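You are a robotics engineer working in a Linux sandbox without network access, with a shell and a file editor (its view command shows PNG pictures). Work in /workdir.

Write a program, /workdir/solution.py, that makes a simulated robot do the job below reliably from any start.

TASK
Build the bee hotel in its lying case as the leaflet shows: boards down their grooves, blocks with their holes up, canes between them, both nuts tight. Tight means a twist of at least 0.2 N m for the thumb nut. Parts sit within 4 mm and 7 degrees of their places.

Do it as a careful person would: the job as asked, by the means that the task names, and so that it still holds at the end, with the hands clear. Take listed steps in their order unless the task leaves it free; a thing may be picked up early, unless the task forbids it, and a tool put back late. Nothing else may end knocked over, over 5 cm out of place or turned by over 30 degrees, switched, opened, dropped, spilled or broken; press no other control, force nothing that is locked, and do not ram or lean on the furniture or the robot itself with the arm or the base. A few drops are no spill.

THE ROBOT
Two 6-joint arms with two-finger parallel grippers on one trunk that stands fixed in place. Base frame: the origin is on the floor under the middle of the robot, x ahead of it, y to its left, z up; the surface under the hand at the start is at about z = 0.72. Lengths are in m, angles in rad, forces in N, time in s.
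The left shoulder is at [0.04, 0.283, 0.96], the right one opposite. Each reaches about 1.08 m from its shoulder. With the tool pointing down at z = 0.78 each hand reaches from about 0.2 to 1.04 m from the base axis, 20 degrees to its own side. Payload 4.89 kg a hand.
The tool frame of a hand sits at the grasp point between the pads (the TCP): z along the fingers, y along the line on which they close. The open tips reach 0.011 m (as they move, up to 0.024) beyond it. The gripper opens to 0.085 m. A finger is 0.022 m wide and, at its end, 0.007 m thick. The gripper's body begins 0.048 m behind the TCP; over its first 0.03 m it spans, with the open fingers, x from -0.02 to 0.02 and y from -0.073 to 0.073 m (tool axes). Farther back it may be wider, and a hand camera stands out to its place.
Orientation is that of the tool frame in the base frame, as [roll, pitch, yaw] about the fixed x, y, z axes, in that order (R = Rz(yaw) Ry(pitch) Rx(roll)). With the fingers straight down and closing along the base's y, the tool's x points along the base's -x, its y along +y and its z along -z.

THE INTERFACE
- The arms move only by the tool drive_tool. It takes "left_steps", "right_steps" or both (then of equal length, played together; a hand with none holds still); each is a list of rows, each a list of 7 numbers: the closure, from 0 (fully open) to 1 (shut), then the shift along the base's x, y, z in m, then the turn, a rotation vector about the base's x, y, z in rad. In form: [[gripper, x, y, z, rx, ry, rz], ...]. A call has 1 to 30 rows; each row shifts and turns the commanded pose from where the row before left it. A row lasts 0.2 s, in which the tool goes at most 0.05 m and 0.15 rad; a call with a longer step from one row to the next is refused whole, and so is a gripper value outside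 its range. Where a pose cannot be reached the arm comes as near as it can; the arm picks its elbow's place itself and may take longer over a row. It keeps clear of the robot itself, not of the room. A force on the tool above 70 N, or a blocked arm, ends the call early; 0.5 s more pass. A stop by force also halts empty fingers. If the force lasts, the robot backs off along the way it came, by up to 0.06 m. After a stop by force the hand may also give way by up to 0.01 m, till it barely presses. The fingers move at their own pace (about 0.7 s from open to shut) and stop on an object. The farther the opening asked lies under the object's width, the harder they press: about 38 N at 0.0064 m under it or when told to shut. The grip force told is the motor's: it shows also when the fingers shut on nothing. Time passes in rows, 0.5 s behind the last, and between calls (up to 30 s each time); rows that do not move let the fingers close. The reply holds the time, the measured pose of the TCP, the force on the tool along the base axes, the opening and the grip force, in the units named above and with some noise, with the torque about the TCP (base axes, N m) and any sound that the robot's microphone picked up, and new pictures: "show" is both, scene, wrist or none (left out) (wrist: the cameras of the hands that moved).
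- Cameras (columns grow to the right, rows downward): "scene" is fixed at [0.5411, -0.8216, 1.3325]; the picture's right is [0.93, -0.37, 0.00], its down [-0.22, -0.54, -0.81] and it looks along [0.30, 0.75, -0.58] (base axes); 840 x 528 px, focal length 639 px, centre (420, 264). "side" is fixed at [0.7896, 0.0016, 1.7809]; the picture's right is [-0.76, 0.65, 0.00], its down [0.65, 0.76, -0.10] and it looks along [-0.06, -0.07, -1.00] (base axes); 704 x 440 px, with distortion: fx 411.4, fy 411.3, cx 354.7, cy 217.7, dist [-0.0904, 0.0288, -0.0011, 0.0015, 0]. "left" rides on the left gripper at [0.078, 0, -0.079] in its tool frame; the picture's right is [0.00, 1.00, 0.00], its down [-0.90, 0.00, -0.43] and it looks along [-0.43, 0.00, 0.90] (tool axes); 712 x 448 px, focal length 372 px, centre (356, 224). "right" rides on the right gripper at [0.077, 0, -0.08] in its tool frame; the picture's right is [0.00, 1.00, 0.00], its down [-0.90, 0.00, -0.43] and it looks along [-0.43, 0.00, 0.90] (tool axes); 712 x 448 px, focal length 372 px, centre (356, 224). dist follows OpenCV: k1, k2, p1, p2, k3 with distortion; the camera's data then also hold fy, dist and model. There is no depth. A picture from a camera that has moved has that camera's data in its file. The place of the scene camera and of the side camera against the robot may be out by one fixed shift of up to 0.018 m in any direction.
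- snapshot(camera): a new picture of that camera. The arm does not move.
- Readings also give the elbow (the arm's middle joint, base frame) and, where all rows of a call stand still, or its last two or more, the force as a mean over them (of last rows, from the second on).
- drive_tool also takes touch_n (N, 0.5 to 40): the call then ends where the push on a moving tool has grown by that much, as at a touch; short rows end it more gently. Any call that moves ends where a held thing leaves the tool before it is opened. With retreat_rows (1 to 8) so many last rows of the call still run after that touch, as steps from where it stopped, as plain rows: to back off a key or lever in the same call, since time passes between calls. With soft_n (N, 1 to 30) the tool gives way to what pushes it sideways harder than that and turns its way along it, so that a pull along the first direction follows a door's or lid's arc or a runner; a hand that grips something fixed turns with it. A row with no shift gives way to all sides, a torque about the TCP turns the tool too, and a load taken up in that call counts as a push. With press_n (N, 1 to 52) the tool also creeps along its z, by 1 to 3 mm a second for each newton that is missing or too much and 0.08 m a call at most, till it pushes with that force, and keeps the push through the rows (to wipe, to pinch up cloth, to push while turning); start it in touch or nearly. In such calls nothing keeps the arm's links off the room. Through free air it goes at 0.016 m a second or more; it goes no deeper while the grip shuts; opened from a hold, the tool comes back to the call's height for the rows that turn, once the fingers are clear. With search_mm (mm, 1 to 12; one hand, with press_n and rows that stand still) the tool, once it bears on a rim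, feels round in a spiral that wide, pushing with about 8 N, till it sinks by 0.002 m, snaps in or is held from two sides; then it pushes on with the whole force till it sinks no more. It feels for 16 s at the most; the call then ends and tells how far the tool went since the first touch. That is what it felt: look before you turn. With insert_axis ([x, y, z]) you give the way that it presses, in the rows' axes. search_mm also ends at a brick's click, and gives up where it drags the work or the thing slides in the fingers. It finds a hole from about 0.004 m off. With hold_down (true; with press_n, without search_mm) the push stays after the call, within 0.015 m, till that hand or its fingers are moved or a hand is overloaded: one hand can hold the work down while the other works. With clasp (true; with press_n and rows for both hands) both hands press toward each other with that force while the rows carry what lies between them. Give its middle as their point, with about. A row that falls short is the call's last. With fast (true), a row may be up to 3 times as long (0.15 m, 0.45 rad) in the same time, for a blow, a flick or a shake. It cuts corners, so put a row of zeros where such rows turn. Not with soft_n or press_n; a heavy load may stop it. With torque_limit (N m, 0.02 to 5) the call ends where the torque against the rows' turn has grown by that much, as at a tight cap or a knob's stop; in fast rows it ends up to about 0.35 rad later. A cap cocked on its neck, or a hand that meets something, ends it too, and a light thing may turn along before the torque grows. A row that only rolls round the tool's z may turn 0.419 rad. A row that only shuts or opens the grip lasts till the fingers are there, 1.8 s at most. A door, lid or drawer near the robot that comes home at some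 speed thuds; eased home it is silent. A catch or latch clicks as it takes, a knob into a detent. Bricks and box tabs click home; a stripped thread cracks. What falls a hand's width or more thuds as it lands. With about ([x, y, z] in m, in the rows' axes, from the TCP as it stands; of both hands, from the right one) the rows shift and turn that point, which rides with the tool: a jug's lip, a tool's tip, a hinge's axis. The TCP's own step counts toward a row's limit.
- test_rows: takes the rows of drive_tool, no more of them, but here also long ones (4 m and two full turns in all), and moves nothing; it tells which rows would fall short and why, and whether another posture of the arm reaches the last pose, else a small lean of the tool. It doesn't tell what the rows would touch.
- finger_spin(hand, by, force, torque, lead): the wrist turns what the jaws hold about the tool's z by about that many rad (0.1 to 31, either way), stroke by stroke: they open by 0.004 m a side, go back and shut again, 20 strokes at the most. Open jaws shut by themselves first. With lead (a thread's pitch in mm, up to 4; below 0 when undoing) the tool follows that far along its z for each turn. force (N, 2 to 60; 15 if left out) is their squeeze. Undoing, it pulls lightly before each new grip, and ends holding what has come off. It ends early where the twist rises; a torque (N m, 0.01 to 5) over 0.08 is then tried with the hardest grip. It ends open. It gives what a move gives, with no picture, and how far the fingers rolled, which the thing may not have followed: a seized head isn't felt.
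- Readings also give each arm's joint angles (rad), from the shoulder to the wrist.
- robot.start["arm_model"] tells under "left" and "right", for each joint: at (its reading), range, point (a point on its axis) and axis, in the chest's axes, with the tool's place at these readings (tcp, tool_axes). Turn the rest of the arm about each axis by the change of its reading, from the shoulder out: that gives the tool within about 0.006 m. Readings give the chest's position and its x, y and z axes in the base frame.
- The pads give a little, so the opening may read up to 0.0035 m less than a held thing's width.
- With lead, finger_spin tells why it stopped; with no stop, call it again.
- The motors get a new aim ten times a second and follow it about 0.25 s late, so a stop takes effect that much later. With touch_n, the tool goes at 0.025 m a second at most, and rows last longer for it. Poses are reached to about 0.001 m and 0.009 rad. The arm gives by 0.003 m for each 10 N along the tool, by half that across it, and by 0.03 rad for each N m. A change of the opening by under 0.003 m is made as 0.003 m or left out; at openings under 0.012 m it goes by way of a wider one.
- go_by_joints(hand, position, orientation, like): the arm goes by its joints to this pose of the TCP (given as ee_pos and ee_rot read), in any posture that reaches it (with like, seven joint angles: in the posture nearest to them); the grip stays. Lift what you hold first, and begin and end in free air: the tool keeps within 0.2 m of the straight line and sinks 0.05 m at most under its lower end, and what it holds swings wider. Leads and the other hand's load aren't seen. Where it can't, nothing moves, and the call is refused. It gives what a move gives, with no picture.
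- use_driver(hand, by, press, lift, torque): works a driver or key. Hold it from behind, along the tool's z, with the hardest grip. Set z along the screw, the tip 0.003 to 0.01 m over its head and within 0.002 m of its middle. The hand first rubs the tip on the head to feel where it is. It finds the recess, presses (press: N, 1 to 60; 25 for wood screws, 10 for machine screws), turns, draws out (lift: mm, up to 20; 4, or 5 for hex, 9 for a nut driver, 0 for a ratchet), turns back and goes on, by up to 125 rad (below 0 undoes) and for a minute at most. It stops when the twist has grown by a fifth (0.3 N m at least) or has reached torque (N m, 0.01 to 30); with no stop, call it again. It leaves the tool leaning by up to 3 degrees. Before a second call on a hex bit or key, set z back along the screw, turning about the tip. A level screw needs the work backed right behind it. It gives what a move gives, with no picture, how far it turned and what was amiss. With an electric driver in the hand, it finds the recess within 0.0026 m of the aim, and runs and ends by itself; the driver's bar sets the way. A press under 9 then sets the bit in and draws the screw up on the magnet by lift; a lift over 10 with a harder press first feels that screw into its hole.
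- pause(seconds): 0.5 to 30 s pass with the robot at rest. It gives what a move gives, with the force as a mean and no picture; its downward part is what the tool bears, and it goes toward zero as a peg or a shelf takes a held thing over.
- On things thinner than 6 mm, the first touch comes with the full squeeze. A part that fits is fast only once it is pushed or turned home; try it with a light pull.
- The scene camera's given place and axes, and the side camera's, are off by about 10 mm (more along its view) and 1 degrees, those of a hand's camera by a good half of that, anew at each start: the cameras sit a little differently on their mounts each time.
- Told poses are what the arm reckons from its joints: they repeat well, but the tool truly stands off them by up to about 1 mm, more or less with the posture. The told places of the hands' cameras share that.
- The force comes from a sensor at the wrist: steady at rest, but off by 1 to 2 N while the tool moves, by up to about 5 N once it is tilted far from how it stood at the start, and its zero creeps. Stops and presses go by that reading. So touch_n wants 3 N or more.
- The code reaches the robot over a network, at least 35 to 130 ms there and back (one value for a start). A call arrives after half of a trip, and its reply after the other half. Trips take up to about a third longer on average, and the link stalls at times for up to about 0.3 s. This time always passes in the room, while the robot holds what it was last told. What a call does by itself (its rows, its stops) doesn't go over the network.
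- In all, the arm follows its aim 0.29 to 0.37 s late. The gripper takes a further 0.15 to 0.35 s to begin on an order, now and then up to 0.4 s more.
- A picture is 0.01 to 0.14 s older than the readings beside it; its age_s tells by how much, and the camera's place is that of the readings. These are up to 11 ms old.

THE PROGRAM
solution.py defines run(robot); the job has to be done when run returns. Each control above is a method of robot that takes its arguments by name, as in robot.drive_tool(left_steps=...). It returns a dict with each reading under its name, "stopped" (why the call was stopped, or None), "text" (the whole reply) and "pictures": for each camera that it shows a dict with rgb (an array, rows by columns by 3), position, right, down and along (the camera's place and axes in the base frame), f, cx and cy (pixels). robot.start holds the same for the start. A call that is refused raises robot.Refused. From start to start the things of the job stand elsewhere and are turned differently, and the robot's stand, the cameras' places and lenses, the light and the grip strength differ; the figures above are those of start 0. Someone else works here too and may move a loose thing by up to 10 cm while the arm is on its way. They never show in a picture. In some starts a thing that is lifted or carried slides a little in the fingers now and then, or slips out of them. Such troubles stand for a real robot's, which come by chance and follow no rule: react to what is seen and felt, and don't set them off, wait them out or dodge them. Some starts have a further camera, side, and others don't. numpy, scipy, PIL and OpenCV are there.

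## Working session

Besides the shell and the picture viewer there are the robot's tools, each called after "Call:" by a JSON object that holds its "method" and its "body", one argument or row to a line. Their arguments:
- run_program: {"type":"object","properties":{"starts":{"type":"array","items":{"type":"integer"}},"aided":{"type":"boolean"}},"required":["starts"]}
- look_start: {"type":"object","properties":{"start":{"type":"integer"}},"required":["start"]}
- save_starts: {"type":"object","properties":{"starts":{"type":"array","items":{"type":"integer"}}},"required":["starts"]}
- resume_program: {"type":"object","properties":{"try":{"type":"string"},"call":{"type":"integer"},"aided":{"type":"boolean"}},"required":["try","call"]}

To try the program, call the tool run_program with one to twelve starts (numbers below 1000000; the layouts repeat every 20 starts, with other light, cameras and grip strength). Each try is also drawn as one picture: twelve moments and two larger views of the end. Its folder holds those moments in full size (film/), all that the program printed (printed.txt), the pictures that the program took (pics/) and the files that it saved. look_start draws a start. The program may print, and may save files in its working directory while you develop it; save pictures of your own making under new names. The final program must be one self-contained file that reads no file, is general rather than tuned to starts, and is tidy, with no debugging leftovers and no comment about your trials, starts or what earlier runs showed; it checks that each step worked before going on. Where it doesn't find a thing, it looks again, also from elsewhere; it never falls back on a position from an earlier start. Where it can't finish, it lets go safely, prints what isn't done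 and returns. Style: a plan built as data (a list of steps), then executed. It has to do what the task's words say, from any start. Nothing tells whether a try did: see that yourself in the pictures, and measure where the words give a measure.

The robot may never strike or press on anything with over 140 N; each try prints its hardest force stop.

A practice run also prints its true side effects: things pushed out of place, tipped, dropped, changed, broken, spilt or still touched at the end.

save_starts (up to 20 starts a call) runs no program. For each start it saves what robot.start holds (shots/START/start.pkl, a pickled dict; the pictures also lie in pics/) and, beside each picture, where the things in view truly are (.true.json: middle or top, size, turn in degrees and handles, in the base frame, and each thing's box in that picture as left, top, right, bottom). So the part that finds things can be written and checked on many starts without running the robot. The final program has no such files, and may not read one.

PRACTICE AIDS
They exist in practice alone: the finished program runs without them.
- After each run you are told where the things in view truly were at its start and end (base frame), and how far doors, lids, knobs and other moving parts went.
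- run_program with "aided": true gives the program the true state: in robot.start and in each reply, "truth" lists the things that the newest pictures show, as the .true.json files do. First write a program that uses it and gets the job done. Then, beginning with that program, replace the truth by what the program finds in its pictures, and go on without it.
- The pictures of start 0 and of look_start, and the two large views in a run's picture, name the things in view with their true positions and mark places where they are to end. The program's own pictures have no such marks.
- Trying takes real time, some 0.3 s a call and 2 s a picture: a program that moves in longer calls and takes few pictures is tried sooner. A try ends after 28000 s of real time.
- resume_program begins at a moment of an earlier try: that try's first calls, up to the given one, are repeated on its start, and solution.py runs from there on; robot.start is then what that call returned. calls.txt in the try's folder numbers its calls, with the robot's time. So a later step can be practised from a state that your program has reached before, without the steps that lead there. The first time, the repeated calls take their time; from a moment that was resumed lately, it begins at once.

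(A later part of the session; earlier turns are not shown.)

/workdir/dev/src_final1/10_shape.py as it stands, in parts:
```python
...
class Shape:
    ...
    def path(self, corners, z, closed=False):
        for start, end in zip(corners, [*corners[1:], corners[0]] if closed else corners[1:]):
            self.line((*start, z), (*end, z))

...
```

Call:
{"method": "run_program", "body": {
  "starts": [260,261,262,263,264,265,266,267,268,269,270,271],
  "aided": false
}}

```text
start 260: the program ran to its end; ended at 1195 s after 486 calls; force stops 0; side effects: none; picture: runs/026_start260/film.png
truly, at the start (base frame, m): hotel case middle [0.808, -0.098, 0.754], turned -97.0 degrees; grooved shelf middle [0.958, 0.175, 0.75], turned -90.0 degrees; divider middle [0.91, 0.234, 0.75], turned -90.0 degrees; divider middle [0.91, 0.114, 0.75], turned -90.0 degrees; timber block middle [0.846, -0.306, 0.752], turned -108.0 degrees; timber block middle [0.846, -0.407, 0.752], turned -52.0 degrees; clay block middle [0.936, -0.307, 0.752], turned -76.0 degrees; clay block middle [1.021, -0.389, 0.752], turned -101.0 degrees; bamboo cane middle [0.643, 0.004, 0.753], turned -87.0 degrees; bamboo cane middle [0.766, 0.063, 0.753], turned -82.0 degrees; bamboo cane middle [0.852, 0.072, 0.753], turned 174.0 degrees; bamboo cane middle [0.81, 0.066, 0.753], turned -89.0 degrees; bamboo cane middle [0.72, 0.149, 0.753], turned -77.0 degrees; bamboo cane middle [0.747, 0.216, 0.753], turned -101.0 degrees; yellow gable middle [0.644, -0.324, 0.733], turned 11.0 degrees; thumb nut middle [0.829, 0.3, 0.732], turned -75.0 degrees
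truly, at the end (base frame, m): hotel case middle [0.806, -0.1, 0.754], turned -99.0 degrees; grooved shelf middle [0.802, -0.099, 0.753], turned -99.0 degrees; divider middle [0.761, -0.062, 0.753], turned -9.0 degrees; divider middle [0.752, -0.121, 0.753], turned 171.0 degrees; timber block middle [0.746, -0.03, 0.76], turned -99.0 degrees; timber block middle [0.767, -0.154, 0.76], turned -99.0 degrees; clay block middle [0.785, -0.036, 0.76], turned -99.0 degrees; clay block middle [0.729, -0.148, 0.76], turned -99.0 degrees; bamboo cane middle [0.755, -0.105, 0.761], turned -81.0 degrees; bamboo cane middle [0.758, -0.08, 0.761], turned -80.0 degrees; bamboo cane middle [0.728, -0.1, 0.761], turned 107.0 degrees; bamboo cane middle [0.781, -0.109, 0.761], turned -40.0 degrees; bamboo cane middle [0.784, -0.082, 0.761], turned -130.0 degrees; bamboo cane middle [0.732, -0.074, 0.761], turned 179.0 degrees; yellow gable middle [0.848, -0.106, 0.783], turned -99.0 degrees; thumb nut middle [0.82, -0.144, 0.79], turned -118.0 degrees
lower timber block: the fingers do not get down around the timber block
The bee hotel is built.

start 261: the program ran to its end; ended at 1607 s after 647 calls; force stops 0; side effects: none; picture: runs/026_start261/film.png
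truly, at the start (base frame, m): hotel case middle [0.849, -0.111, 0.754], turned -93.0 degrees; grooved shelf middle [1.008, 0.155, 0.75], turned -86.0 degrees; divider middle [0.956, 0.211, 0.75], turned -86.0 degrees; divider middle [0.964, 0.092, 0.75], turned -86.0 degrees; timber block middle [0.839, -0.304, 0.752], turned 57.0 degrees; timber block middle [0.851, -0.401, 0.752], turned -123.0 degrees; clay block middle [0.932, -0.31, 0.752], turned 4.0 degrees; clay block middle [0.931, -0.423, 0.752], turned -105.0 degrees; bamboo cane middle [0.697, 0.034, 0.753], turned -123.0 degrees; bamboo cane middle [0.785, 0.07, 0.753], turned -97.0 degrees; bamboo cane middle [0.622, 0.03, 0.753], turned -74.0 degrees; bamboo cane middle [0.872, 0.17, 0.753], turned 16.0 degrees; bamboo cane middle [0.77, 0.143, 0.753], turned -73.0 degrees; bamboo cane middle [0.69, 0.159, 0.753], turned -110.0 degrees; yellow gable middle [0.639, -0.413, 0.733], turned 122.0 degrees; thumb nut middle [0.949, 0.31, 0.732], turned -91.0 degrees
truly, at the end (base frame, m): hotel case middle [0.849, -0.11, 0.754], turned -93.0 degrees; grooved shelf middle [0.845, -0.11, 0.753], turned -93.0 degrees; divider middle [0.801, -0.077, 0.753], turned -3.0 degrees; divider middle [0.797, -0.137, 0.753], turned -3.0 degrees; timber block middle [0.782, -0.047, 0.76], turned 87.0 degrees; timber block middle [0.816, -0.167, 0.76], turned -93.0 degrees; clay block middle [0.823, -0.049, 0.76], turned 87.0 degrees; clay block middle [0.777, -0.166, 0.76], turned -93.0 degrees; bamboo cane middle [0.8, -0.094, 0.761], turned -150.0 degrees; bamboo cane middle [0.824, -0.121, 0.761], turned -46.0 degrees; bamboo cane middle [0.799, -0.12, 0.761], turned -92.0 degrees; bamboo cane middle [0.774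, -0.093, 0.761], turned -52.0 degrees; bamboo cane middle [0.772, -0.118, 0.761], turned -145.0 degrees; bamboo cane middle [0.826, -0.096, 0.761], turned -72.0 degrees; yellow gable middle [0.892, -0.113, 0.783], turned -93.0 degrees; thumb nut middle [0.867, -0.153, 0.79], turned 20.0 degrees
right nut: the nut slipped from the fingers
right nut: the nut slipped from the fingers
right nut: the nut on its rim slipped from the fingers
right nut: the nut is not between the fingers
The bee hotel is built.

start 262: the program ran to its end; ended at 1012 s after 419 calls; force stops 0; side effects: none; picture: runs/026_start262/film.png
truly, at the start (base frame, m): hotel case middle [0.792, -0.129, 0.754], turned -94.0 degrees; grooved shelf middle [0.925, 0.186, 0.75], turned -96.0 degrees; divider middle [0.884, 0.251, 0.75], turned -96.0 degrees; divider middle [0.871, 0.132, 0.75], turned -96.0 degrees; timber block middle [0.813, -0.313, 0.752], turned -72.0 degrees; timber block middle [0.749, -0.382, 0.752], turned -97.0 degrees; clay block middle [0.877, -0.298, 0.752], turned -94.0 degrees; clay block middle [0.894, -0.407, 0.752], turned -107.0 degrees; bamboo cane middle [0.642, 0.025, 0.753], turned -57.0 degrees; bamboo cane middle [0.71, 0.084, 0.753], turned -119.0 degrees; bamboo cane middle [0.809, 0.115, 0.753], turned -170.0 degrees; bamboo cane middle [0.83, 0.03, 0.753], turned -124.0 degrees; bamboo cane middle [0.585, 0.122, 0.753], turned -102.0 degrees; bamboo cane middle [0.646, 0.107, 0.753], turned -90.0 degrees; yellow gable middle [0.511, -0.278, 0.733], turned 62.0 degrees; thumb nut middle [0.76, 0.264, 0.732], turned -72.0 degrees
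truly, at the end (base frame, m): hotel case middle [0.797, -0.131, 0.754], turned -91.0 degrees; grooved shelf middle [0.793, -0.131, 0.753], turned -91.0 degrees; divider middle [0.748, -0.1, 0.753], turned 179.0 degrees; divider middle [0.747, -0.161, 0.753], turned 179.0 degrees; timber block middle [0.728, -0.07, 0.76], turned -91.0 degrees; timber block middle [0.767, -0.19, 0.76], turned -91.0 degrees; clay block middle [0.768, -0.071, 0.76], turned -90.0 degrees; clay block middle [0.727, -0.19, 0.76], turned -91.0 degrees; bamboo cane middle [0.747, -0.144, 0.761], turned -72.0 degrees; bamboo cane middle [0.774, -0.145, 0.761], turned -79.0 degrees; bamboo cane middle [0.774, -0.117, 0.761], turned 142.0 degrees; bamboo cane middle [0.747, -0.117, 0.761], turned -146.0 degrees; bamboo cane middle [0.722, -0.117, 0.761], turned -163.0 degrees; bamboo cane middle [0.722, -0.143, 0.761], turned -155.0 degrees; yellow gable middle [0.84, -0.132, 0.783], turned -91.0 degrees; thumb nut middle [0.819, -0.089, 0.79], turned -133.0 degrees
The bee hotel is built.

start 263: the program ran to its end; ended at 1077 s after 435 calls; force stops 0; side effects: none; picture: runs/026_start263/film.png
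truly, at the start (base frame, m): hotel case middle [0.688, -0.105, 0.754], turned -88.0 degrees; grooved shelf middle [0.815, 0.148, 0.75], turned -90.0 degrees; divider middle [0.768, 0.208, 0.75], turned -90.0 degrees; divider middle [0.767, 0.088, 0.75], turned -90.0 degrees; timber block middle [0.769, -0.274, 0.752], turned -37.0 degrees; timber block middle [0.828, -0.393, 0.752], turned -134.0 degrees; clay block middle [0.844, -0.224, 0.752], turned -102.0 degrees; clay block middle [0.848, -0.303, 0.752], turned 103.0 degrees; bamboo cane middle [0.634, 0.077, 0.753], turned -63.0 degrees; bamboo cane middle [0.722, 0.087, 0.753], turned -96.0 degrees; bamboo cane middle [0.582, 0.118, 0.753], turned -78.0 degrees; bamboo cane middle [0.706, 0.133, 0.753], turned -76.0 degrees; bamboo cane middle [0.671, 0.242, 0.753], turned -105.0 degrees; bamboo cane middle [0.717, 0.178, 0.753], turned -86.0 degrees; yellow gable middle [0.606, -0.328, 0.733], turned -81.0 degrees; thumb nut middle [0.815, 0.322, 0.732], turned -109.0 degrees
truly, at the end (base frame, m): hotel case middle [0.689, -0.104, 0.754], turned -88.0 degrees; grooved shelf middle [0.685, -0.104, 0.753], turned -88.0 degrees; divider middle [0.639, -0.076, 0.753], turned -178.0 degrees; divider middle [0.64, -0.135, 0.753], turned -178.0 degrees; timber block middle [0.617, -0.047, 0.76], turned -88.0 degrees; timber block middle [0.661, -0.164, 0.76], turned -88.0 degrees; clay block middle [0.657, -0.046, 0.76], turned -88.0 degrees; clay block middle [0.622, -0.165, 0.76], turned 92.0 degrees; bamboo cane middle [0.639, -0.118, 0.761], turned -70.0 degrees; bamboo cane middle [0.639, -0.092, 0.761], turned -123.0 degrees; bamboo cane middle [0.666, -0.117, 0.761], turned -140.0 degrees; bamboo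 cane middle [0.613, -0.119, 0.761], turned -113.0 degrees; bamboo cane middle [0.612, -0.093, 0.761], turned -176.0 degrees; bamboo cane middle [0.664, -0.092, 0.761], turned 174.0 degrees; yellow gable middle [0.732, -0.102, 0.783], turned -88.0 degrees; thumb nut middle [0.711, -0.145, 0.79], turned 130.0 degrees
The bee hotel is built.

start 264: the program ran to its end; ended at 1094 s after 456 calls; force stops 0; side effects: none; picture: runs/026_start264/film.png
truly, at the start (base frame, m): hotel case middle [0.722, -0.184, 0.754], turned -86.0 degrees; grooved shelf middle [0.925, 0.081, 0.75], turned -74.0 degrees; divider middle [0.862, 0.125, 0.75], turned -74.0 degrees; divider middle [0.896, 0.01, 0.75], turned -74.0 degrees; timber block middle [0.928, -0.235, 0.752], turned -48.0 degrees; timber block middle [0.794, -0.49, 0.752], turned -90.0 degrees; clay block middle [0.923, -0.337, 0.752], turned -102.0 degrees; clay block middle [0.899, -0.481, 0.752], turned 116.0 degrees; bamboo cane middle [0.689, -0.002, 0.753], turned -106.0 degrees; bamboo cane middle [0.767, -0.003, 0.753], turned 48.0 degrees; bamboo cane middle [0.695, 0.095, 0.753], turned -115.0 degrees; bamboo cane middle [0.759, 0.092, 0.753], turned -142.0 degrees; bamboo cane middle [0.606, 0.087, 0.753], turned -126.0 degrees; bamboo cane middle [0.646, 0.154, 0.753], turned -72.0 degrees; yellow gable middle [0.653, -0.572, 0.733], turned -159.0 degrees; thumb nut middle [0.768, 0.238, 0.732], turned 81.0 degrees
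truly, at the end (base frame, m): hotel case middle [0.722, -0.185, 0.754], turned -86.0 degrees; grooved shelf middle [0.718, -0.185, 0.753], turned -86.0 degrees; divider middle [0.67, -0.157, 0.753], turned 4.0 degrees; divider middle [0.674, -0.217, 0.753], turned 4.0 degrees; timber block middle [0.649, -0.129, 0.76], turned -86.0 degrees; timber block middle [0.696, -0.246, 0.76], turned -86.0 degrees; clay block middle [0.688, -0.127, 0.76], turned -86.0 degrees; clay block middle [0.657, -0.248, 0.76], turned 94.0 degrees; bamboo cane middle [0.671, -0.176, 0.761], turned -117.0 degrees; bamboo cane middle [0.673, -0.2, 0.761], turned 29.0 degrees; bamboo cane middle [0.697, -0.173, 0.761], turned -158.0 degrees; bamboo cane middle [0.647, -0.201, 0.761], turned 165.0 degrees; bamboo cane middle [0.7, -0.198, 0.761], turned -174.0 degrees; bamboo cane middle [0.645, -0.176, 0.761], turned -138.0 degrees; yellow gable middle [0.766, -0.182, 0.783], turned -87.0 degrees; thumb nut middle [0.745, -0.225, 0.79], turned 66.0 degrees
The bee hotel is built.

start 265: the program ran to its end; ended at 1100 s after 439 calls; force stops 0; side effects: none; picture: runs/026_start265/film.png
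truly, at the start (base frame, m): hotel case middle [0.759, -0.067, 0.754], turned -80.0 degrees; grooved shelf middle [0.896, 0.205, 0.75], turned -86.0 degrees; divider middle [0.844, 0.261, 0.75], turned -86.0 degrees; divider middle [0.853, 0.141, 0.75], turned -86.0 degrees; timber block middle [0.778, -0.252, 0.752], turned -60.0 degrees; timber block middle [0.792, -0.347, 0.752], turned -72.0 degrees; clay block middle [0.902, -0.246, 0.752], turned -109.0 degrees; clay block middle [0.884, -0.337, 0.752], turned -122.0 degrees; bamboo cane middle [0.585, 0.029, 0.753], turned -103.0 degrees; bamboo cane middle [0.686, 0.131, 0.753], turned -92.0 degrees; bamboo cane middle [0.587, 0.144, 0.753], turned -81.0 degrees; bamboo cane middle [0.785, 0.166, 0.753], turned -107.0 degrees; bamboo cane middle [0.691, 0.213, 0.753], turned 9.0 degrees; bamboo cane middle [0.763, 0.279, 0.753], turned -79.0 degrees; yellow gable middle [0.639, -0.318, 0.733], turned -8.0 degrees; thumb nut middle [0.696, 0.336, 0.732], turned -102.0 degrees
truly, at the end (base frame, m): hotel case middle [0.756, -0.066, 0.754], turned -84.0 degrees; grooved shelf middle [0.752, -0.067, 0.753], turned -84.0 degrees; divider middle [0.703, -0.042, 0.753], turned 6.0 degrees; divider middle [0.711, -0.101, 0.753], turned 6.0 degrees; timber block middle [0.68, -0.015, 0.76], turned -84.0 degrees; timber block middle [0.733, -0.128, 0.76], turned -84.0 degrees; clay block middle [0.72, -0.011, 0.76], turned -84.0 degrees; clay block middle [0.694, -0.133, 0.76], turned -84.0 degrees; bamboo cane middle [0.708, -0.085, 0.761], turned -118.0 degrees; bamboo cane middle [0.705, -0.059, 0.761], turned -119.0 degrees; bamboo cane middle [0.734, -0.081, 0.761], turned -132.0 degrees; bamboo cane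 middle [0.682, -0.087, 0.761], turned -167.0 degrees; bamboo cane middle [0.731, -0.055, 0.761], turned -45.0 degrees; bamboo cane middle [0.679, -0.062, 0.761], turned -145.0 degrees; yellow gable middle [0.799, -0.062, 0.783], turned -84.0 degrees; thumb nut middle [0.772, -0.022, 0.79], turned -150.0 degrees
The bee hotel is built.

start 266: the program ran to its end; ended at 1270 s after 515 calls; force stops 0; side effects: none; picture: runs/026_start266/film.png
truly, at the start (base frame, m): hotel case middle [0.805, -0.048, 0.754], turned -96.0 degrees; grooved shelf middle [0.888, 0.223, 0.75], turned -95.0 degrees; divider middle [0.846, 0.287, 0.75], turned -95.0 degrees; divider middle [0.835, 0.168, 0.75], turned -95.0 degrees; timber block middle [0.766, -0.253, 0.752], turned -60.0 degrees; timber block middle [0.822, -0.366, 0.752], turned -94.0 degrees; clay block middle [0.917, -0.219, 0.752], turned -87.0 degrees; clay block middle [0.891, -0.329, 0.752], turned -107.0 degrees; bamboo cane middle [0.609, 0.013, 0.753], turned -54.0 degrees; bamboo cane middle [0.668, 0.126, 0.753], turned -76.0 degrees; bamboo cane middle [0.777, 0.138, 0.753], turned 136.0 degrees; bamboo cane middle [0.648, 0.223, 0.753], turned 153.0 degrees; bamboo cane middle [0.598, 0.251, 0.753], turned -102.0 degrees; bamboo cane middle [0.701, 0.238, 0.753], turned -85.0 degrees; yellow gable middle [0.632, -0.276, 0.733], turned 46.0 degrees; thumb nut middle [0.762, 0.315, 0.732], turned -9.0 degrees
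truly, at the end (base frame, m): hotel case middle [0.801, -0.045, 0.754], turned -98.0 degrees; grooved shelf middle [0.797, -0.045, 0.753], turned -98.0 degrees; divider middle [0.756, -0.009, 0.753], turned 172.0 degrees; divider middle [0.748, -0.068, 0.753], turned 172.0 degrees; timber block middle [0.741, 0.023, 0.76], turned -98.0 degrees; timber block middle [0.763, -0.1, 0.76], turned -98.0 degrees; clay block middle [0.779, 0.018, 0.76], turned -98.0 degrees; clay block middle [0.724, -0.095, 0.76], turned -98.0 degrees; bamboo cane middle [0.75, -0.051, 0.761], turned -59.0 degrees; bamboo cane middle [0.755, -0.026, 0.761], turned -69.0 degrees; bamboo cane middle [0.776, -0.054, 0.761], turned 67.0 degrees; bamboo cane middle [0.724, -0.048, 0.761], turned 74.0 degrees; bamboo cane middle [0.727, -0.022, 0.761], turned -177.0 degrees; bamboo cane middle [0.78, -0.029, 0.761], turned -153.0 degrees; yellow gable middle [0.844, -0.051, 0.783], turned -98.0 degrees; thumb nut middle [0.827, -0.007, 0.79], turned -77.0 degrees
upper clay block: the fingers do not get down around the clay block
right nut: the nut slipped from the fingers
The bee hotel is built.

start 267: the program ran to its end; ended at 1179 s after 495 calls; force stops 0; side effects: none; picture: runs/026_start267/film.png
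truly, at the start (base frame, m): hotel case middle [0.809, -0.126, 0.754], turned -84.0 degrees; grooved shelf middle [0.948, 0.179, 0.75], turned -91.0 degrees; divider middle [0.901, 0.24, 0.75], turned -91.0 degrees; divider middle [0.898, 0.12, 0.75], turned -91.0 degrees; timber block middle [0.753, -0.325, 0.752], turned -94.0 degrees; timber block middle [0.866, -0.371, 0.752], turned -101.0 degrees; clay block middle [0.952, -0.303, 0.752], turned -110.0 degrees; clay block middle [0.959, -0.432, 0.752], turned -73.0 degrees; bamboo cane middle [0.653, 0.012, 0.753], turned -91.0 degrees; bamboo cane middle [0.843, 0.072, 0.753], turned -68.0 degrees; bamboo cane middle [0.725, 0.159, 0.753], turned -98.0 degrees; bamboo cane middle [0.761, 0.083, 0.753], turned -87.0 degrees; bamboo cane middle [0.672, 0.08, 0.753], turned -110.0 degrees; bamboo cane middle [0.744, 0.222, 0.753], turned 75.0 degrees; yellow gable middle [0.589, -0.318, 0.733], turned -179.0 degrees; thumb nut middle [0.735, 0.273, 0.732], turned 130.0 degrees
truly, at the end (base frame, m): hotel case middle [0.807, -0.127, 0.754], turned -84.0 degrees; grooved shelf middle [0.803, -0.127, 0.753], turned -83.0 degrees; divider middle [0.754, -0.103, 0.753], turned 6.0 degrees; divider middle [0.761, -0.162, 0.753], turned 7.0 degrees; timber block middle [0.732, -0.076, 0.76], turned -83.0 degrees; timber block middle [0.784, -0.188, 0.76], turned -83.0 degrees; clay block middle [0.771, -0.071, 0.76], turned -83.0 degrees; clay block middle [0.745, -0.194, 0.76], turned -83.0 degrees; bamboo cane middle [0.759, -0.144, 0.761], turned -102.0 degrees; bamboo cane middle [0.755, -0.12, 0.761], turned -50.0 degrees; bamboo cane middle [0.782, -0.116, 0.761], turned 178.0 degrees; bamboo cane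 middle [0.732, -0.148, 0.761], turned -147.0 degrees; bamboo cane middle [0.784, -0.142, 0.761], turned -64.0 degrees; bamboo cane middle [0.73, -0.123, 0.761], turned 13.0 degrees; yellow gable middle [0.85, -0.121, 0.783], turned -83.0 degrees; thumb nut middle [0.823, -0.083, 0.79], turned 125.0 degrees
left nut: the nut slipped from the fingers
The bee hotel is built.

start 268: the program ran to its end; ended at 1169 s after 499 calls; force stops 0; side effects: none; picture: runs/026_start268/film.png
truly, at the start (base frame, m): hotel case middle [0.769, -0.076, 0.754], turned -83.0 degrees; grooved shelf middle [0.863, 0.187, 0.75], turned -89.0 degrees; divider middle [0.814, 0.247, 0.75], turned -89.0 degrees; divider middle [0.816, 0.127, 0.75], turned -89.0 degrees; timber block middle [0.824, -0.249, 0.752], turned -90.0 degrees; timber block middle [0.856, -0.344, 0.752], turned 165.0 degrees; clay block middle [0.958, -0.235, 0.752], turned -89.0 degrees; clay block middle [0.951, -0.323, 0.752], turned -66.0 degrees; bamboo cane middle [0.609, 0.078, 0.753], turned -28.0 degrees; bamboo cane middle [0.679, 0.105, 0.753], turned 20.0 degrees; bamboo cane middle [0.749, 0.141, 0.753], turned -120.0 degrees; bamboo cane middle [0.676, 0.16, 0.753], turned 15.0 degrees; bamboo cane middle [0.611, 0.237, 0.753], turned -125.0 degrees; bamboo cane middle [0.761, 0.219, 0.753], turned -55.0 degrees; yellow gable middle [0.722, -0.317, 0.733], turned -100.0 degrees; thumb nut middle [0.688, 0.297, 0.732], turned -136.0 degrees
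truly, at the end (base frame, m): hotel case middle [0.768, -0.077, 0.754], turned -86.0 degrees; grooved shelf middle [0.764, -0.077, 0.753], turned -86.0 degrees; divider middle [0.717, -0.05, 0.753], turned -176.0 degrees; divider middle [0.72, -0.11, 0.753], turned 4.0 degrees; timber block middle [0.694, -0.022, 0.76], turned -86.0 degrees; timber block middle [0.742, -0.138, 0.76], turned 94.0 degrees; clay block middle [0.702, -0.141, 0.76], turned -85.0 degrees; clay block middle [0.734, -0.02, 0.76], turned -86.0 degrees; bamboo cane middle [0.718, -0.093, 0.761], turned -37.0 degrees; bamboo cane middle [0.717, -0.068, 0.761], turned -9.0 degrees; bamboo cane middle [0.745, -0.091, 0.761], turned -174.0 degrees; bamboo cane middle [0.693, -0.095, 0.761], turned -12.0 degrees; bamboo cane middle [0.691, -0.069, 0.761], turned 173.0 degrees; bamboo cane middle [0.743, -0.065, 0.761], turned -106.0 degrees; yellow gable middle [0.811, -0.074, 0.783], turned -86.0 degrees; thumb nut middle [0.785, -0.034, 0.79], turned 169.0 degrees
upper clay block: the clay block is not between the fingers
The bee hotel is built.

start 269: the program ran to its end; ended at 1172 s after 490 calls; force stops 0; side effects: none; picture: runs/026_start269/film.png
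truly, at the start (base frame, m): hotel case middle [0.754, -0.165, 0.754], turned -100.0 degrees; grooved shelf middle [0.913, 0.1, 0.75], turned -101.0 degrees; divider middle [0.877, 0.168, 0.75], turned -101.0 degrees; divider middle [0.854, 0.05, 0.75], turned -101.0 degrees; timber block middle [0.766, -0.352, 0.752], turned -63.0 degrees; timber block middle [0.799, -0.46, 0.752], turned -95.0 degrees; clay block middle [0.914, -0.31, 0.752], turned -79.0 degrees; clay block middle [0.918, -0.428, 0.752], turned -107.0 degrees; bamboo cane middle [0.598, -0.011, 0.753], turned 135.0 degrees; bamboo cane middle [0.736, 0.012, 0.753], turned -83.0 degrees; bamboo cane middle [0.656, 0.059, 0.753], turned -87.0 degrees; bamboo cane middle [0.707, 0.058, 0.753], turned -111.0 degrees; bamboo cane middle [0.657, 0.016, 0.753], turned -91.0 degrees; bamboo cane middle [0.762, 0.074, 0.753], turned 87.0 degrees; yellow gable middle [0.69, -0.49, 0.733], turned -107.0 degrees; thumb nut middle [0.695, 0.248, 0.732], turned -59.0 degrees
truly, at the end (base frame, m): hotel case middle [0.754, -0.164, 0.754], turned -100.0 degrees; grooved shelf middle [0.75, -0.163, 0.753], turned -100.0 degrees; divider middle [0.71, -0.126, 0.753], turned 171.0 degrees; divider middle [0.701, -0.185, 0.753], turned 170.0 degrees; timber block middle [0.695, -0.093, 0.76], turned -100.0 degrees; timber block middle [0.715, -0.218, 0.76], turned -100.0 degrees; clay block middle [0.734, -0.1, 0.76], turned -100.0 degrees; clay block middle [0.675, -0.211, 0.76], turned 80.0 degrees; bamboo cane middle [0.703, -0.167, 0.761], turned 105.0 degrees; bamboo cane middle [0.707, -0.143, 0.761], turned -111.0 degrees; bamboo cane middle [0.676, -0.163, 0.761], turned -107.0 degrees; bamboo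 cane middle [0.732, -0.147, 0.761], turned -167.0 degrees; bamboo cane middle [0.728, -0.173, 0.761], turned -52.0 degrees; bamboo cane middle [0.681, -0.139, 0.761], turned 110.0 degrees; yellow gable middle [0.797, -0.172, 0.783], turned -100.0 degrees; thumb nut middle [0.767, -0.209, 0.79], turned -65.0 degrees
right divider: the left hand did not get there (None)
left nut: the nut has shifted in the fingers
The bee hotel is built.

start 270: the program ran to its end; ended at 1137 s after 460 calls; force stops 0; side effects: none; picture: runs/026_start270/film.png
truly, at the start (base frame, m): hotel case middle [0.718, -0.067, 0.754], turned -87.0 degrees; grooved shelf middle [0.897, 0.203, 0.75], turned -91.0 degrees; divider middle [0.85, 0.264, 0.75], turned -91.0 degrees; divider middle [0.848, 0.144, 0.75], turned -91.0 degrees; timber block middle [0.815, -0.256, 0.752], turned -73.0 degrees; timber block middle [0.817, -0.334, 0.752], turned -84.0 degrees; clay block middle [0.888, -0.255, 0.752], turned -91.0 degrees; clay block middle [0.875, -0.366, 0.752], turned -94.0 degrees; bamboo cane middle [0.687, 0.093, 0.753], turned -4.0 degrees; bamboo cane middle [0.878, 0.042, 0.753], turned -81.0 degrees; bamboo cane middle [0.633, 0.167, 0.753], turned -114.0 degrees; bamboo cane middle [0.768, 0.124, 0.753], turned -90.0 degrees; bamboo cane middle [0.725, 0.236, 0.753], turned -99.0 degrees; bamboo cane middle [0.781, 0.254, 0.753], turned -59.0 degrees; yellow gable middle [0.653, -0.318, 0.733], turned 29.0 degrees; thumb nut middle [0.853, 0.38, 0.732], turned 51.0 degrees
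truly, at the end (base frame, m): hotel case middle [0.719, -0.068, 0.754], turned -87.0 degrees; grooved shelf middle [0.715, -0.068, 0.753], turned -87.0 degrees; divider middle [0.668, -0.04, 0.753], turned 3.0 degrees; divider middle [0.671, -0.1, 0.753], turned 2.0 degrees; timber block middle [0.646, -0.011, 0.76], turned -87.0 degrees; timber block middle [0.691, -0.129, 0.76], turned -87.0 degrees; clay block middle [0.686, -0.009, 0.76], turned -87.0 degrees; clay block middle [0.653, -0.13, 0.76], turned -87.0 degrees; bamboo cane middle [0.67, -0.056, 0.761], turned -32.0 degrees; bamboo cane middle [0.67, -0.083, 0.761], turned -83.0 degrees; bamboo cane middle [0.644, -0.084, 0.761], turned -175.0 degrees; bamboo cane middle [0.696, -0.081, 0.761], turned -146.0 degrees; bamboo cane middle [0.695, -0.056, 0.761], turned -158.0 degrees; bamboo cane middle [0.642, -0.058, 0.761], turned -129.0 degrees; yellow gable middle [0.762, -0.065, 0.783], turned -87.0 degrees; thumb nut middle [0.741, -0.109, 0.79], turned -60.0 degrees
gable: the gable is not between the fingers
The bee hotel is built.

start 271: the program ran to its end; ended at 1013 s after 416 calls; force stops 0; side effects: none; picture: runs/026_start271/film.png
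truly, at the start (base frame, m): hotel case middle [0.782, -0.06, 0.754], turned -102.0 degrees; grooved shelf middle [0.92, 0.203, 0.75], turned -89.0 degrees; divider middle [0.871, 0.262, 0.75], turned -89.0 degrees; divider middle [0.873, 0.142, 0.75], turned -89.0 degrees; timber block middle [0.782, -0.252, 0.752], turned -87.0 degrees; timber block middle [0.808, -0.323, 0.752], turned -78.0 degrees; clay block middle [0.909, -0.239, 0.752], turned -92.0 degrees; clay block middle [0.872, -0.313, 0.752], turned -98.0 degrees; bamboo cane middle [0.622, 0.035, 0.753], turned -92.0 degrees; bamboo cane middle [0.75, 0.12, 0.753], turned -107.0 degrees; bamboo cane middle [0.669, 0.158, 0.753], turned -82.0 degrees; bamboo cane middle [0.826, 0.149, 0.753], turned -64.0 degrees; bamboo cane middle [0.768, 0.2, 0.753], turned -108.0 degrees; bamboo cane middle [0.822, 0.207, 0.753], turned -109.0 degrees; yellow gable middle [0.575, -0.224, 0.733], turned -113.0 degrees; thumb nut middle [0.741, 0.324, 0.732], turned -60.0 degrees
truly, at the end (base frame, m): hotel case middle [0.781, -0.061, 0.754], turned -102.0 degrees; grooved shelf middle [0.777, -0.06, 0.753], turned -102.0 degrees; divider middle [0.739, -0.022, 0.753], turned -12.0 degrees; divider middle [0.726, -0.08, 0.753], turned -12.0 degrees; timber block middle [0.726, 0.011, 0.76], turned -102.0 degrees; timber block middle [0.74, -0.113, 0.76], turned -102.0 degrees; clay block middle [0.765, 0.003, 0.76], turned -102.0 degrees; clay block middle [0.701, -0.105, 0.76], turned -102.0 degrees; bamboo cane middle [0.73, -0.063, 0.761], turned -98.0 degrees; bamboo cane middle [0.736, -0.038, 0.761], turned -96.0 degrees; bamboo cane middle [0.704, -0.058, 0.761], turned -48.0 degrees; bamboo cane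 middle [0.756, -0.069, 0.761], turned -143.0 degrees; bamboo cane middle [0.76, -0.044, 0.761], turned -166.0 degrees; bamboo cane middle [0.71, -0.032, 0.761], turned 164.0 degrees; yellow gable middle [0.824, -0.07, 0.783], turned -102.0 degrees; thumb nut middle [0.81, -0.024, 0.79], turned -132.0 degrees
The bee hotel is built.
```

```bash
cd /workdir && md5sum solution.py && ls runs/026_start260 && ls runs/026_start260/film | head -30 && cat runs/026_start260/printed.txt && ls dev
```

```text
aec375e80004c8da8d86cb3183a64ed3  solution.py
calls.txt
film
film.png
pics
printed.txt
solution.py
00_0s.png
01_36s.png
02_114s.png
03_144s.png
04_181s.png
05_255s.png
06_334s.png
07_463s.png
08_570s.png
09_705s.png
10_1094s.png
11_1195s.png
lower timber block: the fingers do not get down around the timber block
The bee hotel is built.
cal.pkl
cal0r.npy
cal6.pkl
common.py
crop.py
d6.py
drops.py
ed.py
lg
lib.py
lib0.py
m1.py
m2.py
m3.py
m4.py
meas.py
mk.sh
ov.py
ov2.py
res.py
src_015
src_017
src_019
src_023
src_024
src_final1
src_old
st.py
t.py
t1.py
t10.py
t11.py
t12.py
t13.py
t14.py
t15.py
t16.py
t17.py
t18.py
t19.py
t2.py
t20.py
t21.py
t22.py
t23.py
t24.py
t25.py
t26.py
t27.py
t28.py
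t29.py
t3.py
t30.py
t31.py
t32.py
t33.py
t4.py
t5.py
t6.py
t7.py
t8.py
t9.py
trace.py
worlds.pkl
x1.py
x2.py
x3.py
x4.py
x5.py
x6.py
x7.py
x8.py
x9.py
zoom.py
```

View /workdir/runs/026_start261/film.png

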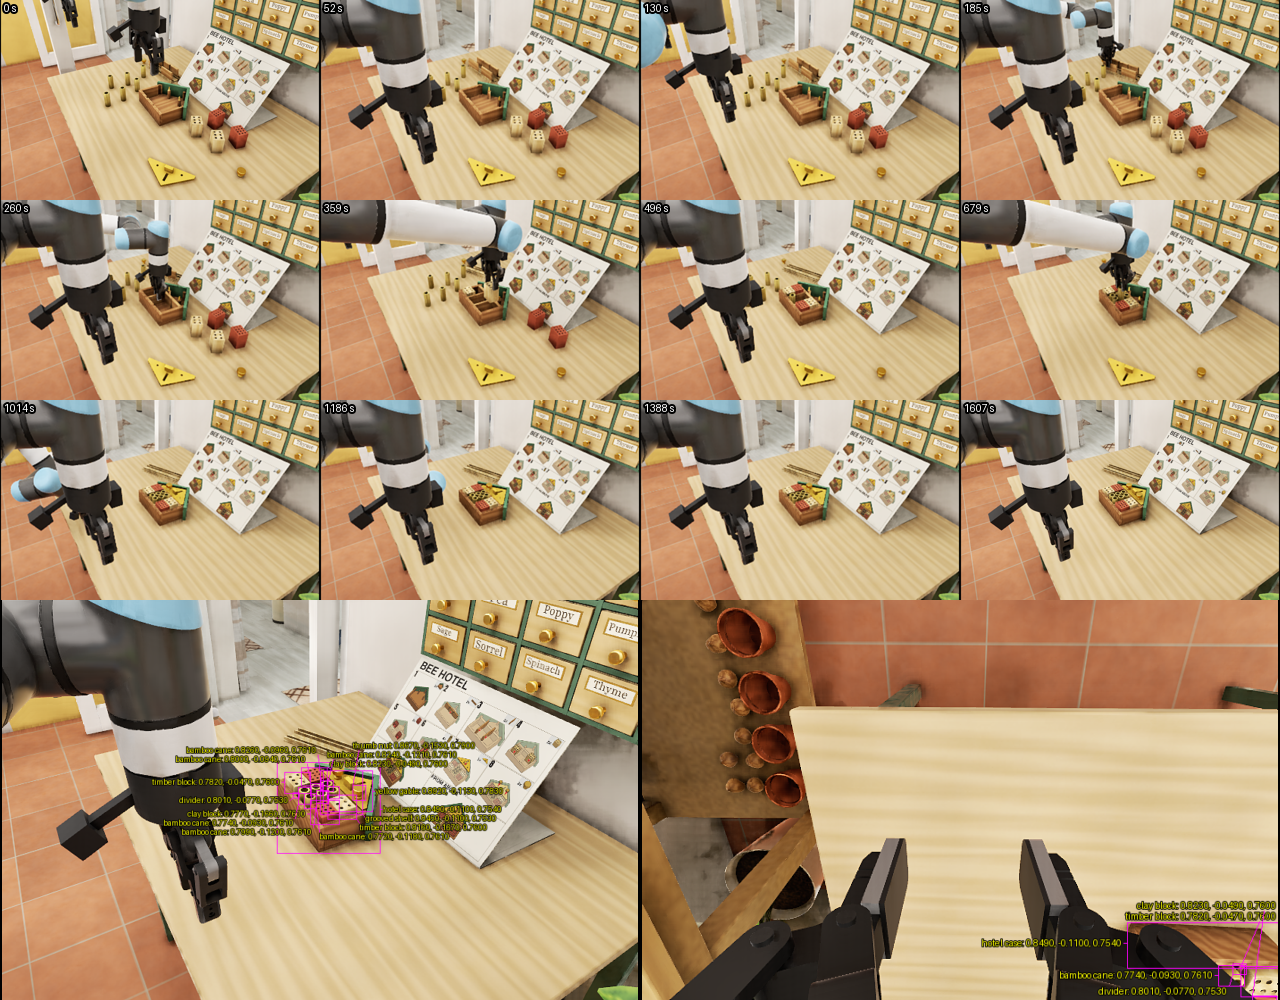

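```bash
cd /workdir && cat > dev/endpics.py <<'E'
import sys,glob,os,cv2,numpy as np
tiles=[]
for d in sorted(glob.glob(f'/workdir/runs/{sys.argv[1]}_start*')):
    p=sorted(glob.glob(d+'/pics/*.png'),key=lambda s:int(os.path.basename(s).split('_')[0]))[-1]
    im=cv2.imread(p); im=cv2.resize(im,(534,336),interpolation=cv2.INTER_AREA)
    cv2.putText(im,d.split('_')[-1],(5,20),0,0.7,(255,255,255),2); tiles.append(im)
while len(tiles)%3: tiles.append(0*tiles[0])
cv2.imwrite('/workdir/view/a.png',np.vstack([np.hstack(tiles[i:i+3]) for i in range(0,len(tiles),3)]))
E
python dev/endpics.py 026; sed -n 1,5p runs/026_start269/calls.txt | cut -c1-250; grep -c "" runs/026_start269/calls.txt; grep -n "finger_spin" runs/026_start269/calls.txt | cut -c1-300
```

```text
1 2.4 s drive_tool
2 5.2 s drive_tool
3 5.3 s snapshot
4 8.3 s drive_tool
5 8.4 s snapshot
490
426:426 770.6 s finger_spin
430:430 838.4 s finger_spin
434:434 914.5 s finger_spin
473:473 1003.7 s finger_spin
477:477 1070.7 s finger_spin
481:481 1139.1 s finger_spin
485:485 1164.2 s finger_spin
```

View /workdir/view/a.png

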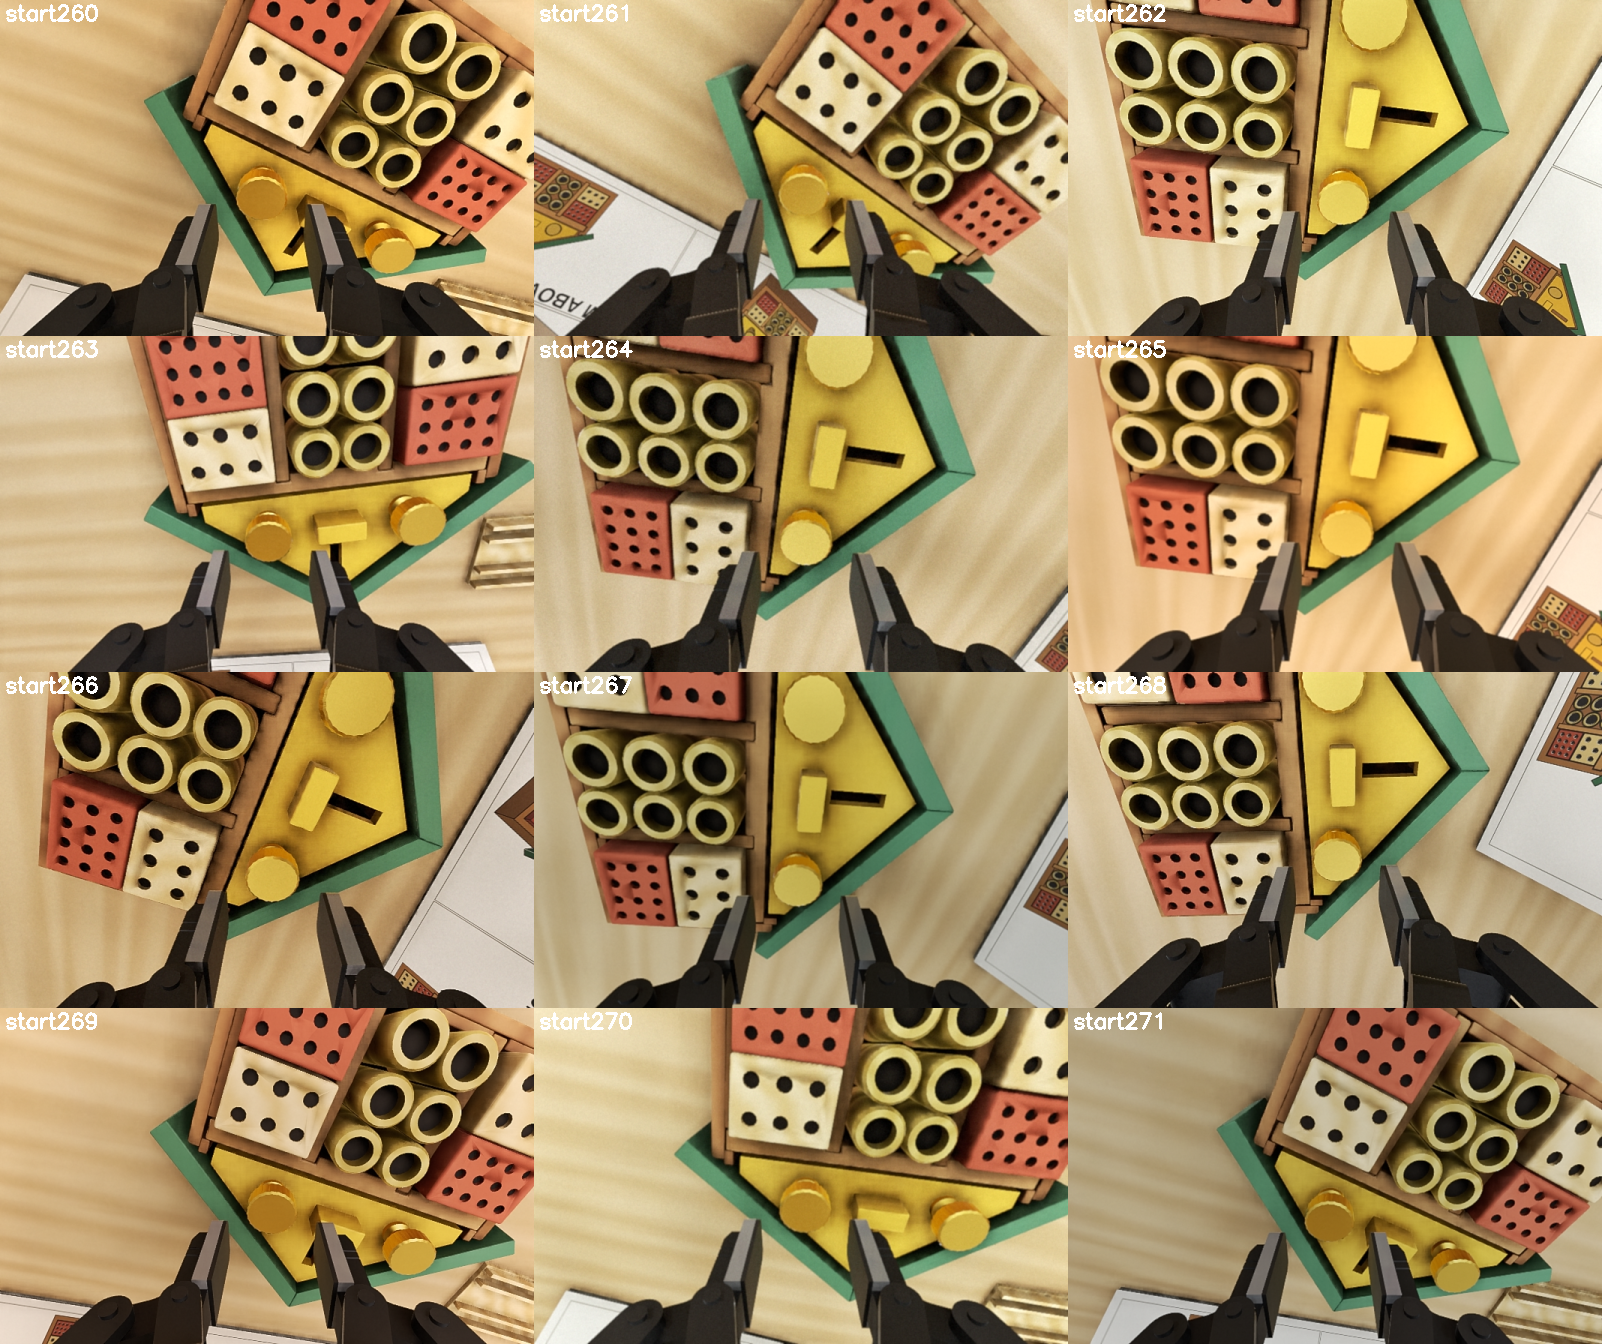

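```bash
cd /workdir && cat > dev/endcheck.py <<'E'
import numpy as np, sys
# per start: case x y yaw | shelf x y yaw | 2 dividers | 2 timber | 2 clay (x y yaw) | 6 canes (x y) | gable x y yaw | nut x y
SEATS={'shelf':[(0,85,0)],'div':[(-30,40,90),(30,40,90)],'timber':[(-59.5,19.6,0),(59.5,59.1,0)],'clay':[(-59.5,59.1,0),(59.5,19.8,0)],
 'cane':[(x,y,None) for x in (-13,13) for y in (13.2,39.5,65.8)],'gable':[(0,132.3,0)],'nut':[(-42,110,None),(42,110,None)]}
for line in open(sys.argv[1]):
    if not line.strip(): continue
    s,*g=line.split('|'); g=[np.array(x.split(),float) for x in g]
    cx,cy,cyaw=g[0]; a=np.radians(cyaw); R=np.array([[np.cos(a),np.sin(a)],[-np.sin(a),np.cos(a)]])
    out=[];worst=0;wa=0
    for name,v in zip(SEATS,g[1:]):
        n=2 if name in('cane','nut') else 3
        for p in v.reshape(-1,n):
            q=R@(p[:2]-[cx,cy])+[0,89.2]
            seat=min(SEATS[name],key=lambda t:np.hypot(q[0]-t[0],q[1]-t[1]))
            d=np.hypot(q[0]-seat[0],q[1]-seat[1]); worst=max(worst,d)
            if n==3: wa=max(wa,abs((p[2]-cyaw-seat[2]+90)%180-90))
            out.append(f'{d:.1f}')
    print(s,'worst %.1f mm %.0f deg'%(worst,wa),' '.join(out))
E
cat > dev/end026.txt <<'E'
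260|806 -100 -99|802 -99 -99|761 -62 -9 752 -121 171|746 -30 -99 767 -154 -99|785 -36 -99 729 -148 -99|755 -105 758 -80 728 -100 781 -109 784 -82 732 -74|848 -106 -99|820 -144
261|849 -110 -93|845 -110 -93|801 -77 -3 797 -137 -3|782 -47 87 816 -167 -93|823 -49 87 777 -166 -93|800 -94 824 -121 799 -120 774 -93 772 -118 826 -96|892 -113 -93|867 -153
262|797 -131 -91|793 -131 -91|748 -100 179 747 -161 179|728 -70 -91 767 -190 -91|768 -71 -90 727 -190 -91|747 -144 774 -145 774 -117 747 -117 722 -117 722 -143|840 -132 -91|819 -89
263|689 -104 -88|685 -104 -88|639 -76 -178 640 -135 -178|617 -47 -88 661 -164 -88|657 -46 -88 622 -165 92|639 -118 639 -92 666 -117 613 -119 612 -93 664 -92|732 -102 -88|711 -145
264|722 -185 -86|718 -185 -86|670 -157 4 674 -217 4|649 -129 -86 696 -246 -86|688 -127 -86 657 -248 94|671 -176 673 -200 697 -173 647 -201 700 -198 645 -176|766 -182 -87|745 -225
265|756 -66 -84|752 -67 -84|703 -42 6 711 -101 6|680 -15 -84 733 -128 -84|720 -11 -84 694 -133 -84|708 -85 705 -59 734 -81 682 -87 731 -55 679 -62|799 -62 -84|772 -22
266|801 -45 -98|797 -45 -98|756 -9 172 748 -68 172|741 23 -98 763 -100 -98|779 18 -98 724 -95 -98|750 -51 755 -26 776 -54 724 -48 727 -22 780 -29|844 -51 -98|827 -7
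267|807 -127 -84|803 -127 -83|754 -103 6 761 -162 7|732 -76 -83 784 -188 -83|771 -71 -83 745 -194 -83|759 -144 755 -120 782 -116 732 -148 784 -142 730 -123|850 -121 -83|823 -83
268|768 -77 -86|764 -77 -86|717 -50 -176 720 -110 4|694 -22 -86 742 -138 94|702 -141 -85 734 -20 -86|718 -93 717 -68 745 -91 693 -95 691 -69 743 -65|811 -74 -86|785 -34
269|754 -164 -100|750 -163 -100|710 -126 171 701 -185 170|695 -93 -100 715 -218 -100|734 -100 -100 675 -211 80|703 -167 707 -143 676 -163 732 -147 728 -173 681 -139|797 -172 -100|767 -209
270|719 -68 -87|715 -68 -87|668 -40 3 671 -100 2|646 -11 -87 691 -129 -87|686 -9 -87 653 -130 -87|670 -56 670 -83 644 -84 696 -81 695 -56 642 -58|762 -65 -87|741 -109
271|781 -61 -102|777 -60 -102|739 -22 -12 726 -80 -12|726 11 -102 740 -113 -102|765 3 -102 701 -105 -102|730 -63 736 -38 704 -58 756 -69 760 -44 710 -32|824 -70 -102|810 -24
E
python dev/endcheck.py dev/end026.txt; cat dev/crop.py | head -30; for s in 260 266 269; do echo $s; awk '$4=="snapshot"{printf "%s ",$1}' runs/026_start$s/calls.txt; echo; done
```

```text
260 worst 1.8 mm 0 deg 0.4 1.3 1.2 0.7 0.1 0.8 0.9 0.1 1.1 1.3 0.2 1.8 1.6 0.9 0.7
261 worst 1.4 mm 0 deg 0.3 0.6 1.4 0.6 0.9 0.9 0.5 0.4 1.2 0.5 0.2 1.1 0.4 0.7 0.6
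262 worst 1.5 mm 1 deg 0.2 0.4 0.9 0.5 1.1 0.1 0.8 0.9 1.5 0.6 0.6 0.8 1.3 0.3 0.6
263 worst 1.2 mm 0 deg 0.2 0.3 1.1 0.4 0.5 0.4 0.9 1.1 0.8 0.8 0.8 0.9 1.2 0.5 0.4
264 worst 2.3 mm 1 deg 0.3 1.7 1.7 1.6 0.5 0.8 1.2 0.7 1.5 1.0 2.3 1.7 1.4 1.0 0.8
265 worst 1.2 mm 0 deg 0.6 1.2 0.8 1.1 0.8 1.0 1.0 0.9 0.8 0.4 0.3 0.6 1.0 0.5 0.3
266 worst 1.6 mm 0 deg 0.6 0.7 0.2 0.9 0.3 0.5 0.7 0.1 1.6 0.6 0.7 0.7 0.4 0.3 0.8
267 worst 1.5 mm 1 deg 0.5 1.2 0.2 1.0 1.5 0.2 1.0 1.1 1.4 0.6 0.8 1.1 1.0 1.5 0.3
268 worst 1.4 mm 1 deg 0.3 0.5 1.1 0.7 0.5 0.9 0.3 1.4 0.7 0.8 0.3 0.4 1.0 0.0 0.9
269 worst 1.2 mm 1 deg 0.3 0.8 0.7 0.9 1.2 0.7 0.6 1.2 0.5 1.1 1.2 0.7 1.1 0.8 0.2
270 worst 2.1 mm 1 deg 0.3 0.7 0.7 1.3 1.1 1.2 1.1 2.1 0.6 1.0 1.2 0.2 1.1 0.7 1.0
271 worst 1.2 mm 0 deg 0.2 0.6 0.6 1.0 0.8 1.2 0.3 0.5 0.9 0.1 0.6 1.0 0.8 0.8 0.3
# crop.py RUN:START:CALL ... -> view/a.png, centre crops
import sys; sys.path.insert(0,'/workdir/dev')
from lib import *
full='-f' in sys.argv; A=[a for a in sys.argv[1:] if a[0]!='-']; ims=[]
for a in A:
    r,s,c=a.split(':'); v=Run(f'{r}_start{s}').at(int(c)); im=v.rgb.copy() if full else v.rgb[130:430,196:516].copy()
    cv2.putText(im,f'{s}:{v.m["call"]}',(4,14),0,.5,(255,255,255),1); ims.append(im)
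n=2 if full else 4
while len(ims)%n: ims.append(0*ims[0])
Image.fromarray(np.vstack([np.hstack(ims[i:i+n]) for i in range(0,len(ims),n)])).save('/workdir/view/a.png')
260
3 5 7 9 11 13 15 17 19 21 23 26 28 30 32 34 36 38 40 42 45 47 49 51 53 56 59 61 63 67 70 78 82 85 90 93 101 105 108 110 115 118 126 130 136 138 141 143 146 148 152 155 163 166 169 171 176 179 187 190 193 198 201 210 213 216 221 228 231 233 238 241 250 254 257 262 265 272 275 278 283 286 293 296 299 304 307 315 319 322 327 330 338 342 345 350 353 361 363 366 371 374 382 386 389 391 396 399 407 410 413 418 421 425 429 435 439 442 447 455 458 463 466 470 474 478 484 
266
3 5 7 9 11 13 15 17 19 21 23 26 28 30 32 34 36 38 40 42 44 47 49 51 55 58 66 70 73 75 80 83 91 93 101 104 109 112 120 122 131 134 136 140 143 150 153 156 161 164 172 175 182 184 187 189 192 197 200 209 212 215 217 222 225 234 237 240 245 248 255 258 261 266 269 276 278 281 286 289 297 300 303 305 310 313 321 324 327 329 334 337 345 347 355 358 360 365 368 376 380 383 388 391 399 403 406 411 414 418 422 428 431 434 440 442 445 447 450 455 463 466 468 473 480 483 486 489 492 497 500 504 508 514 
269
3 5 7 9 11 13 15 17 19 21 23 26 28 30 32 34 36 38 40 42 44 47 49 51 55 58 66 68 71 76 79 87 90 93 98 102 110 113 118 121 129 133 136 138 142 145 152 155 158 163 166 174 177 180 185 188 197 199 202 204 209 212 221 224 227 232 235 242 247 250 255 258 265 268 271 276 279 287 291 294 299 302 310 313 316 321 324 332 335 338 343 346 354 357 360 362 367 370 378 381 384 389 392 399 402 410 413 415 420 423 427 431 437 441 444 446 451 459 462 467 470 474 478 482 488 
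```

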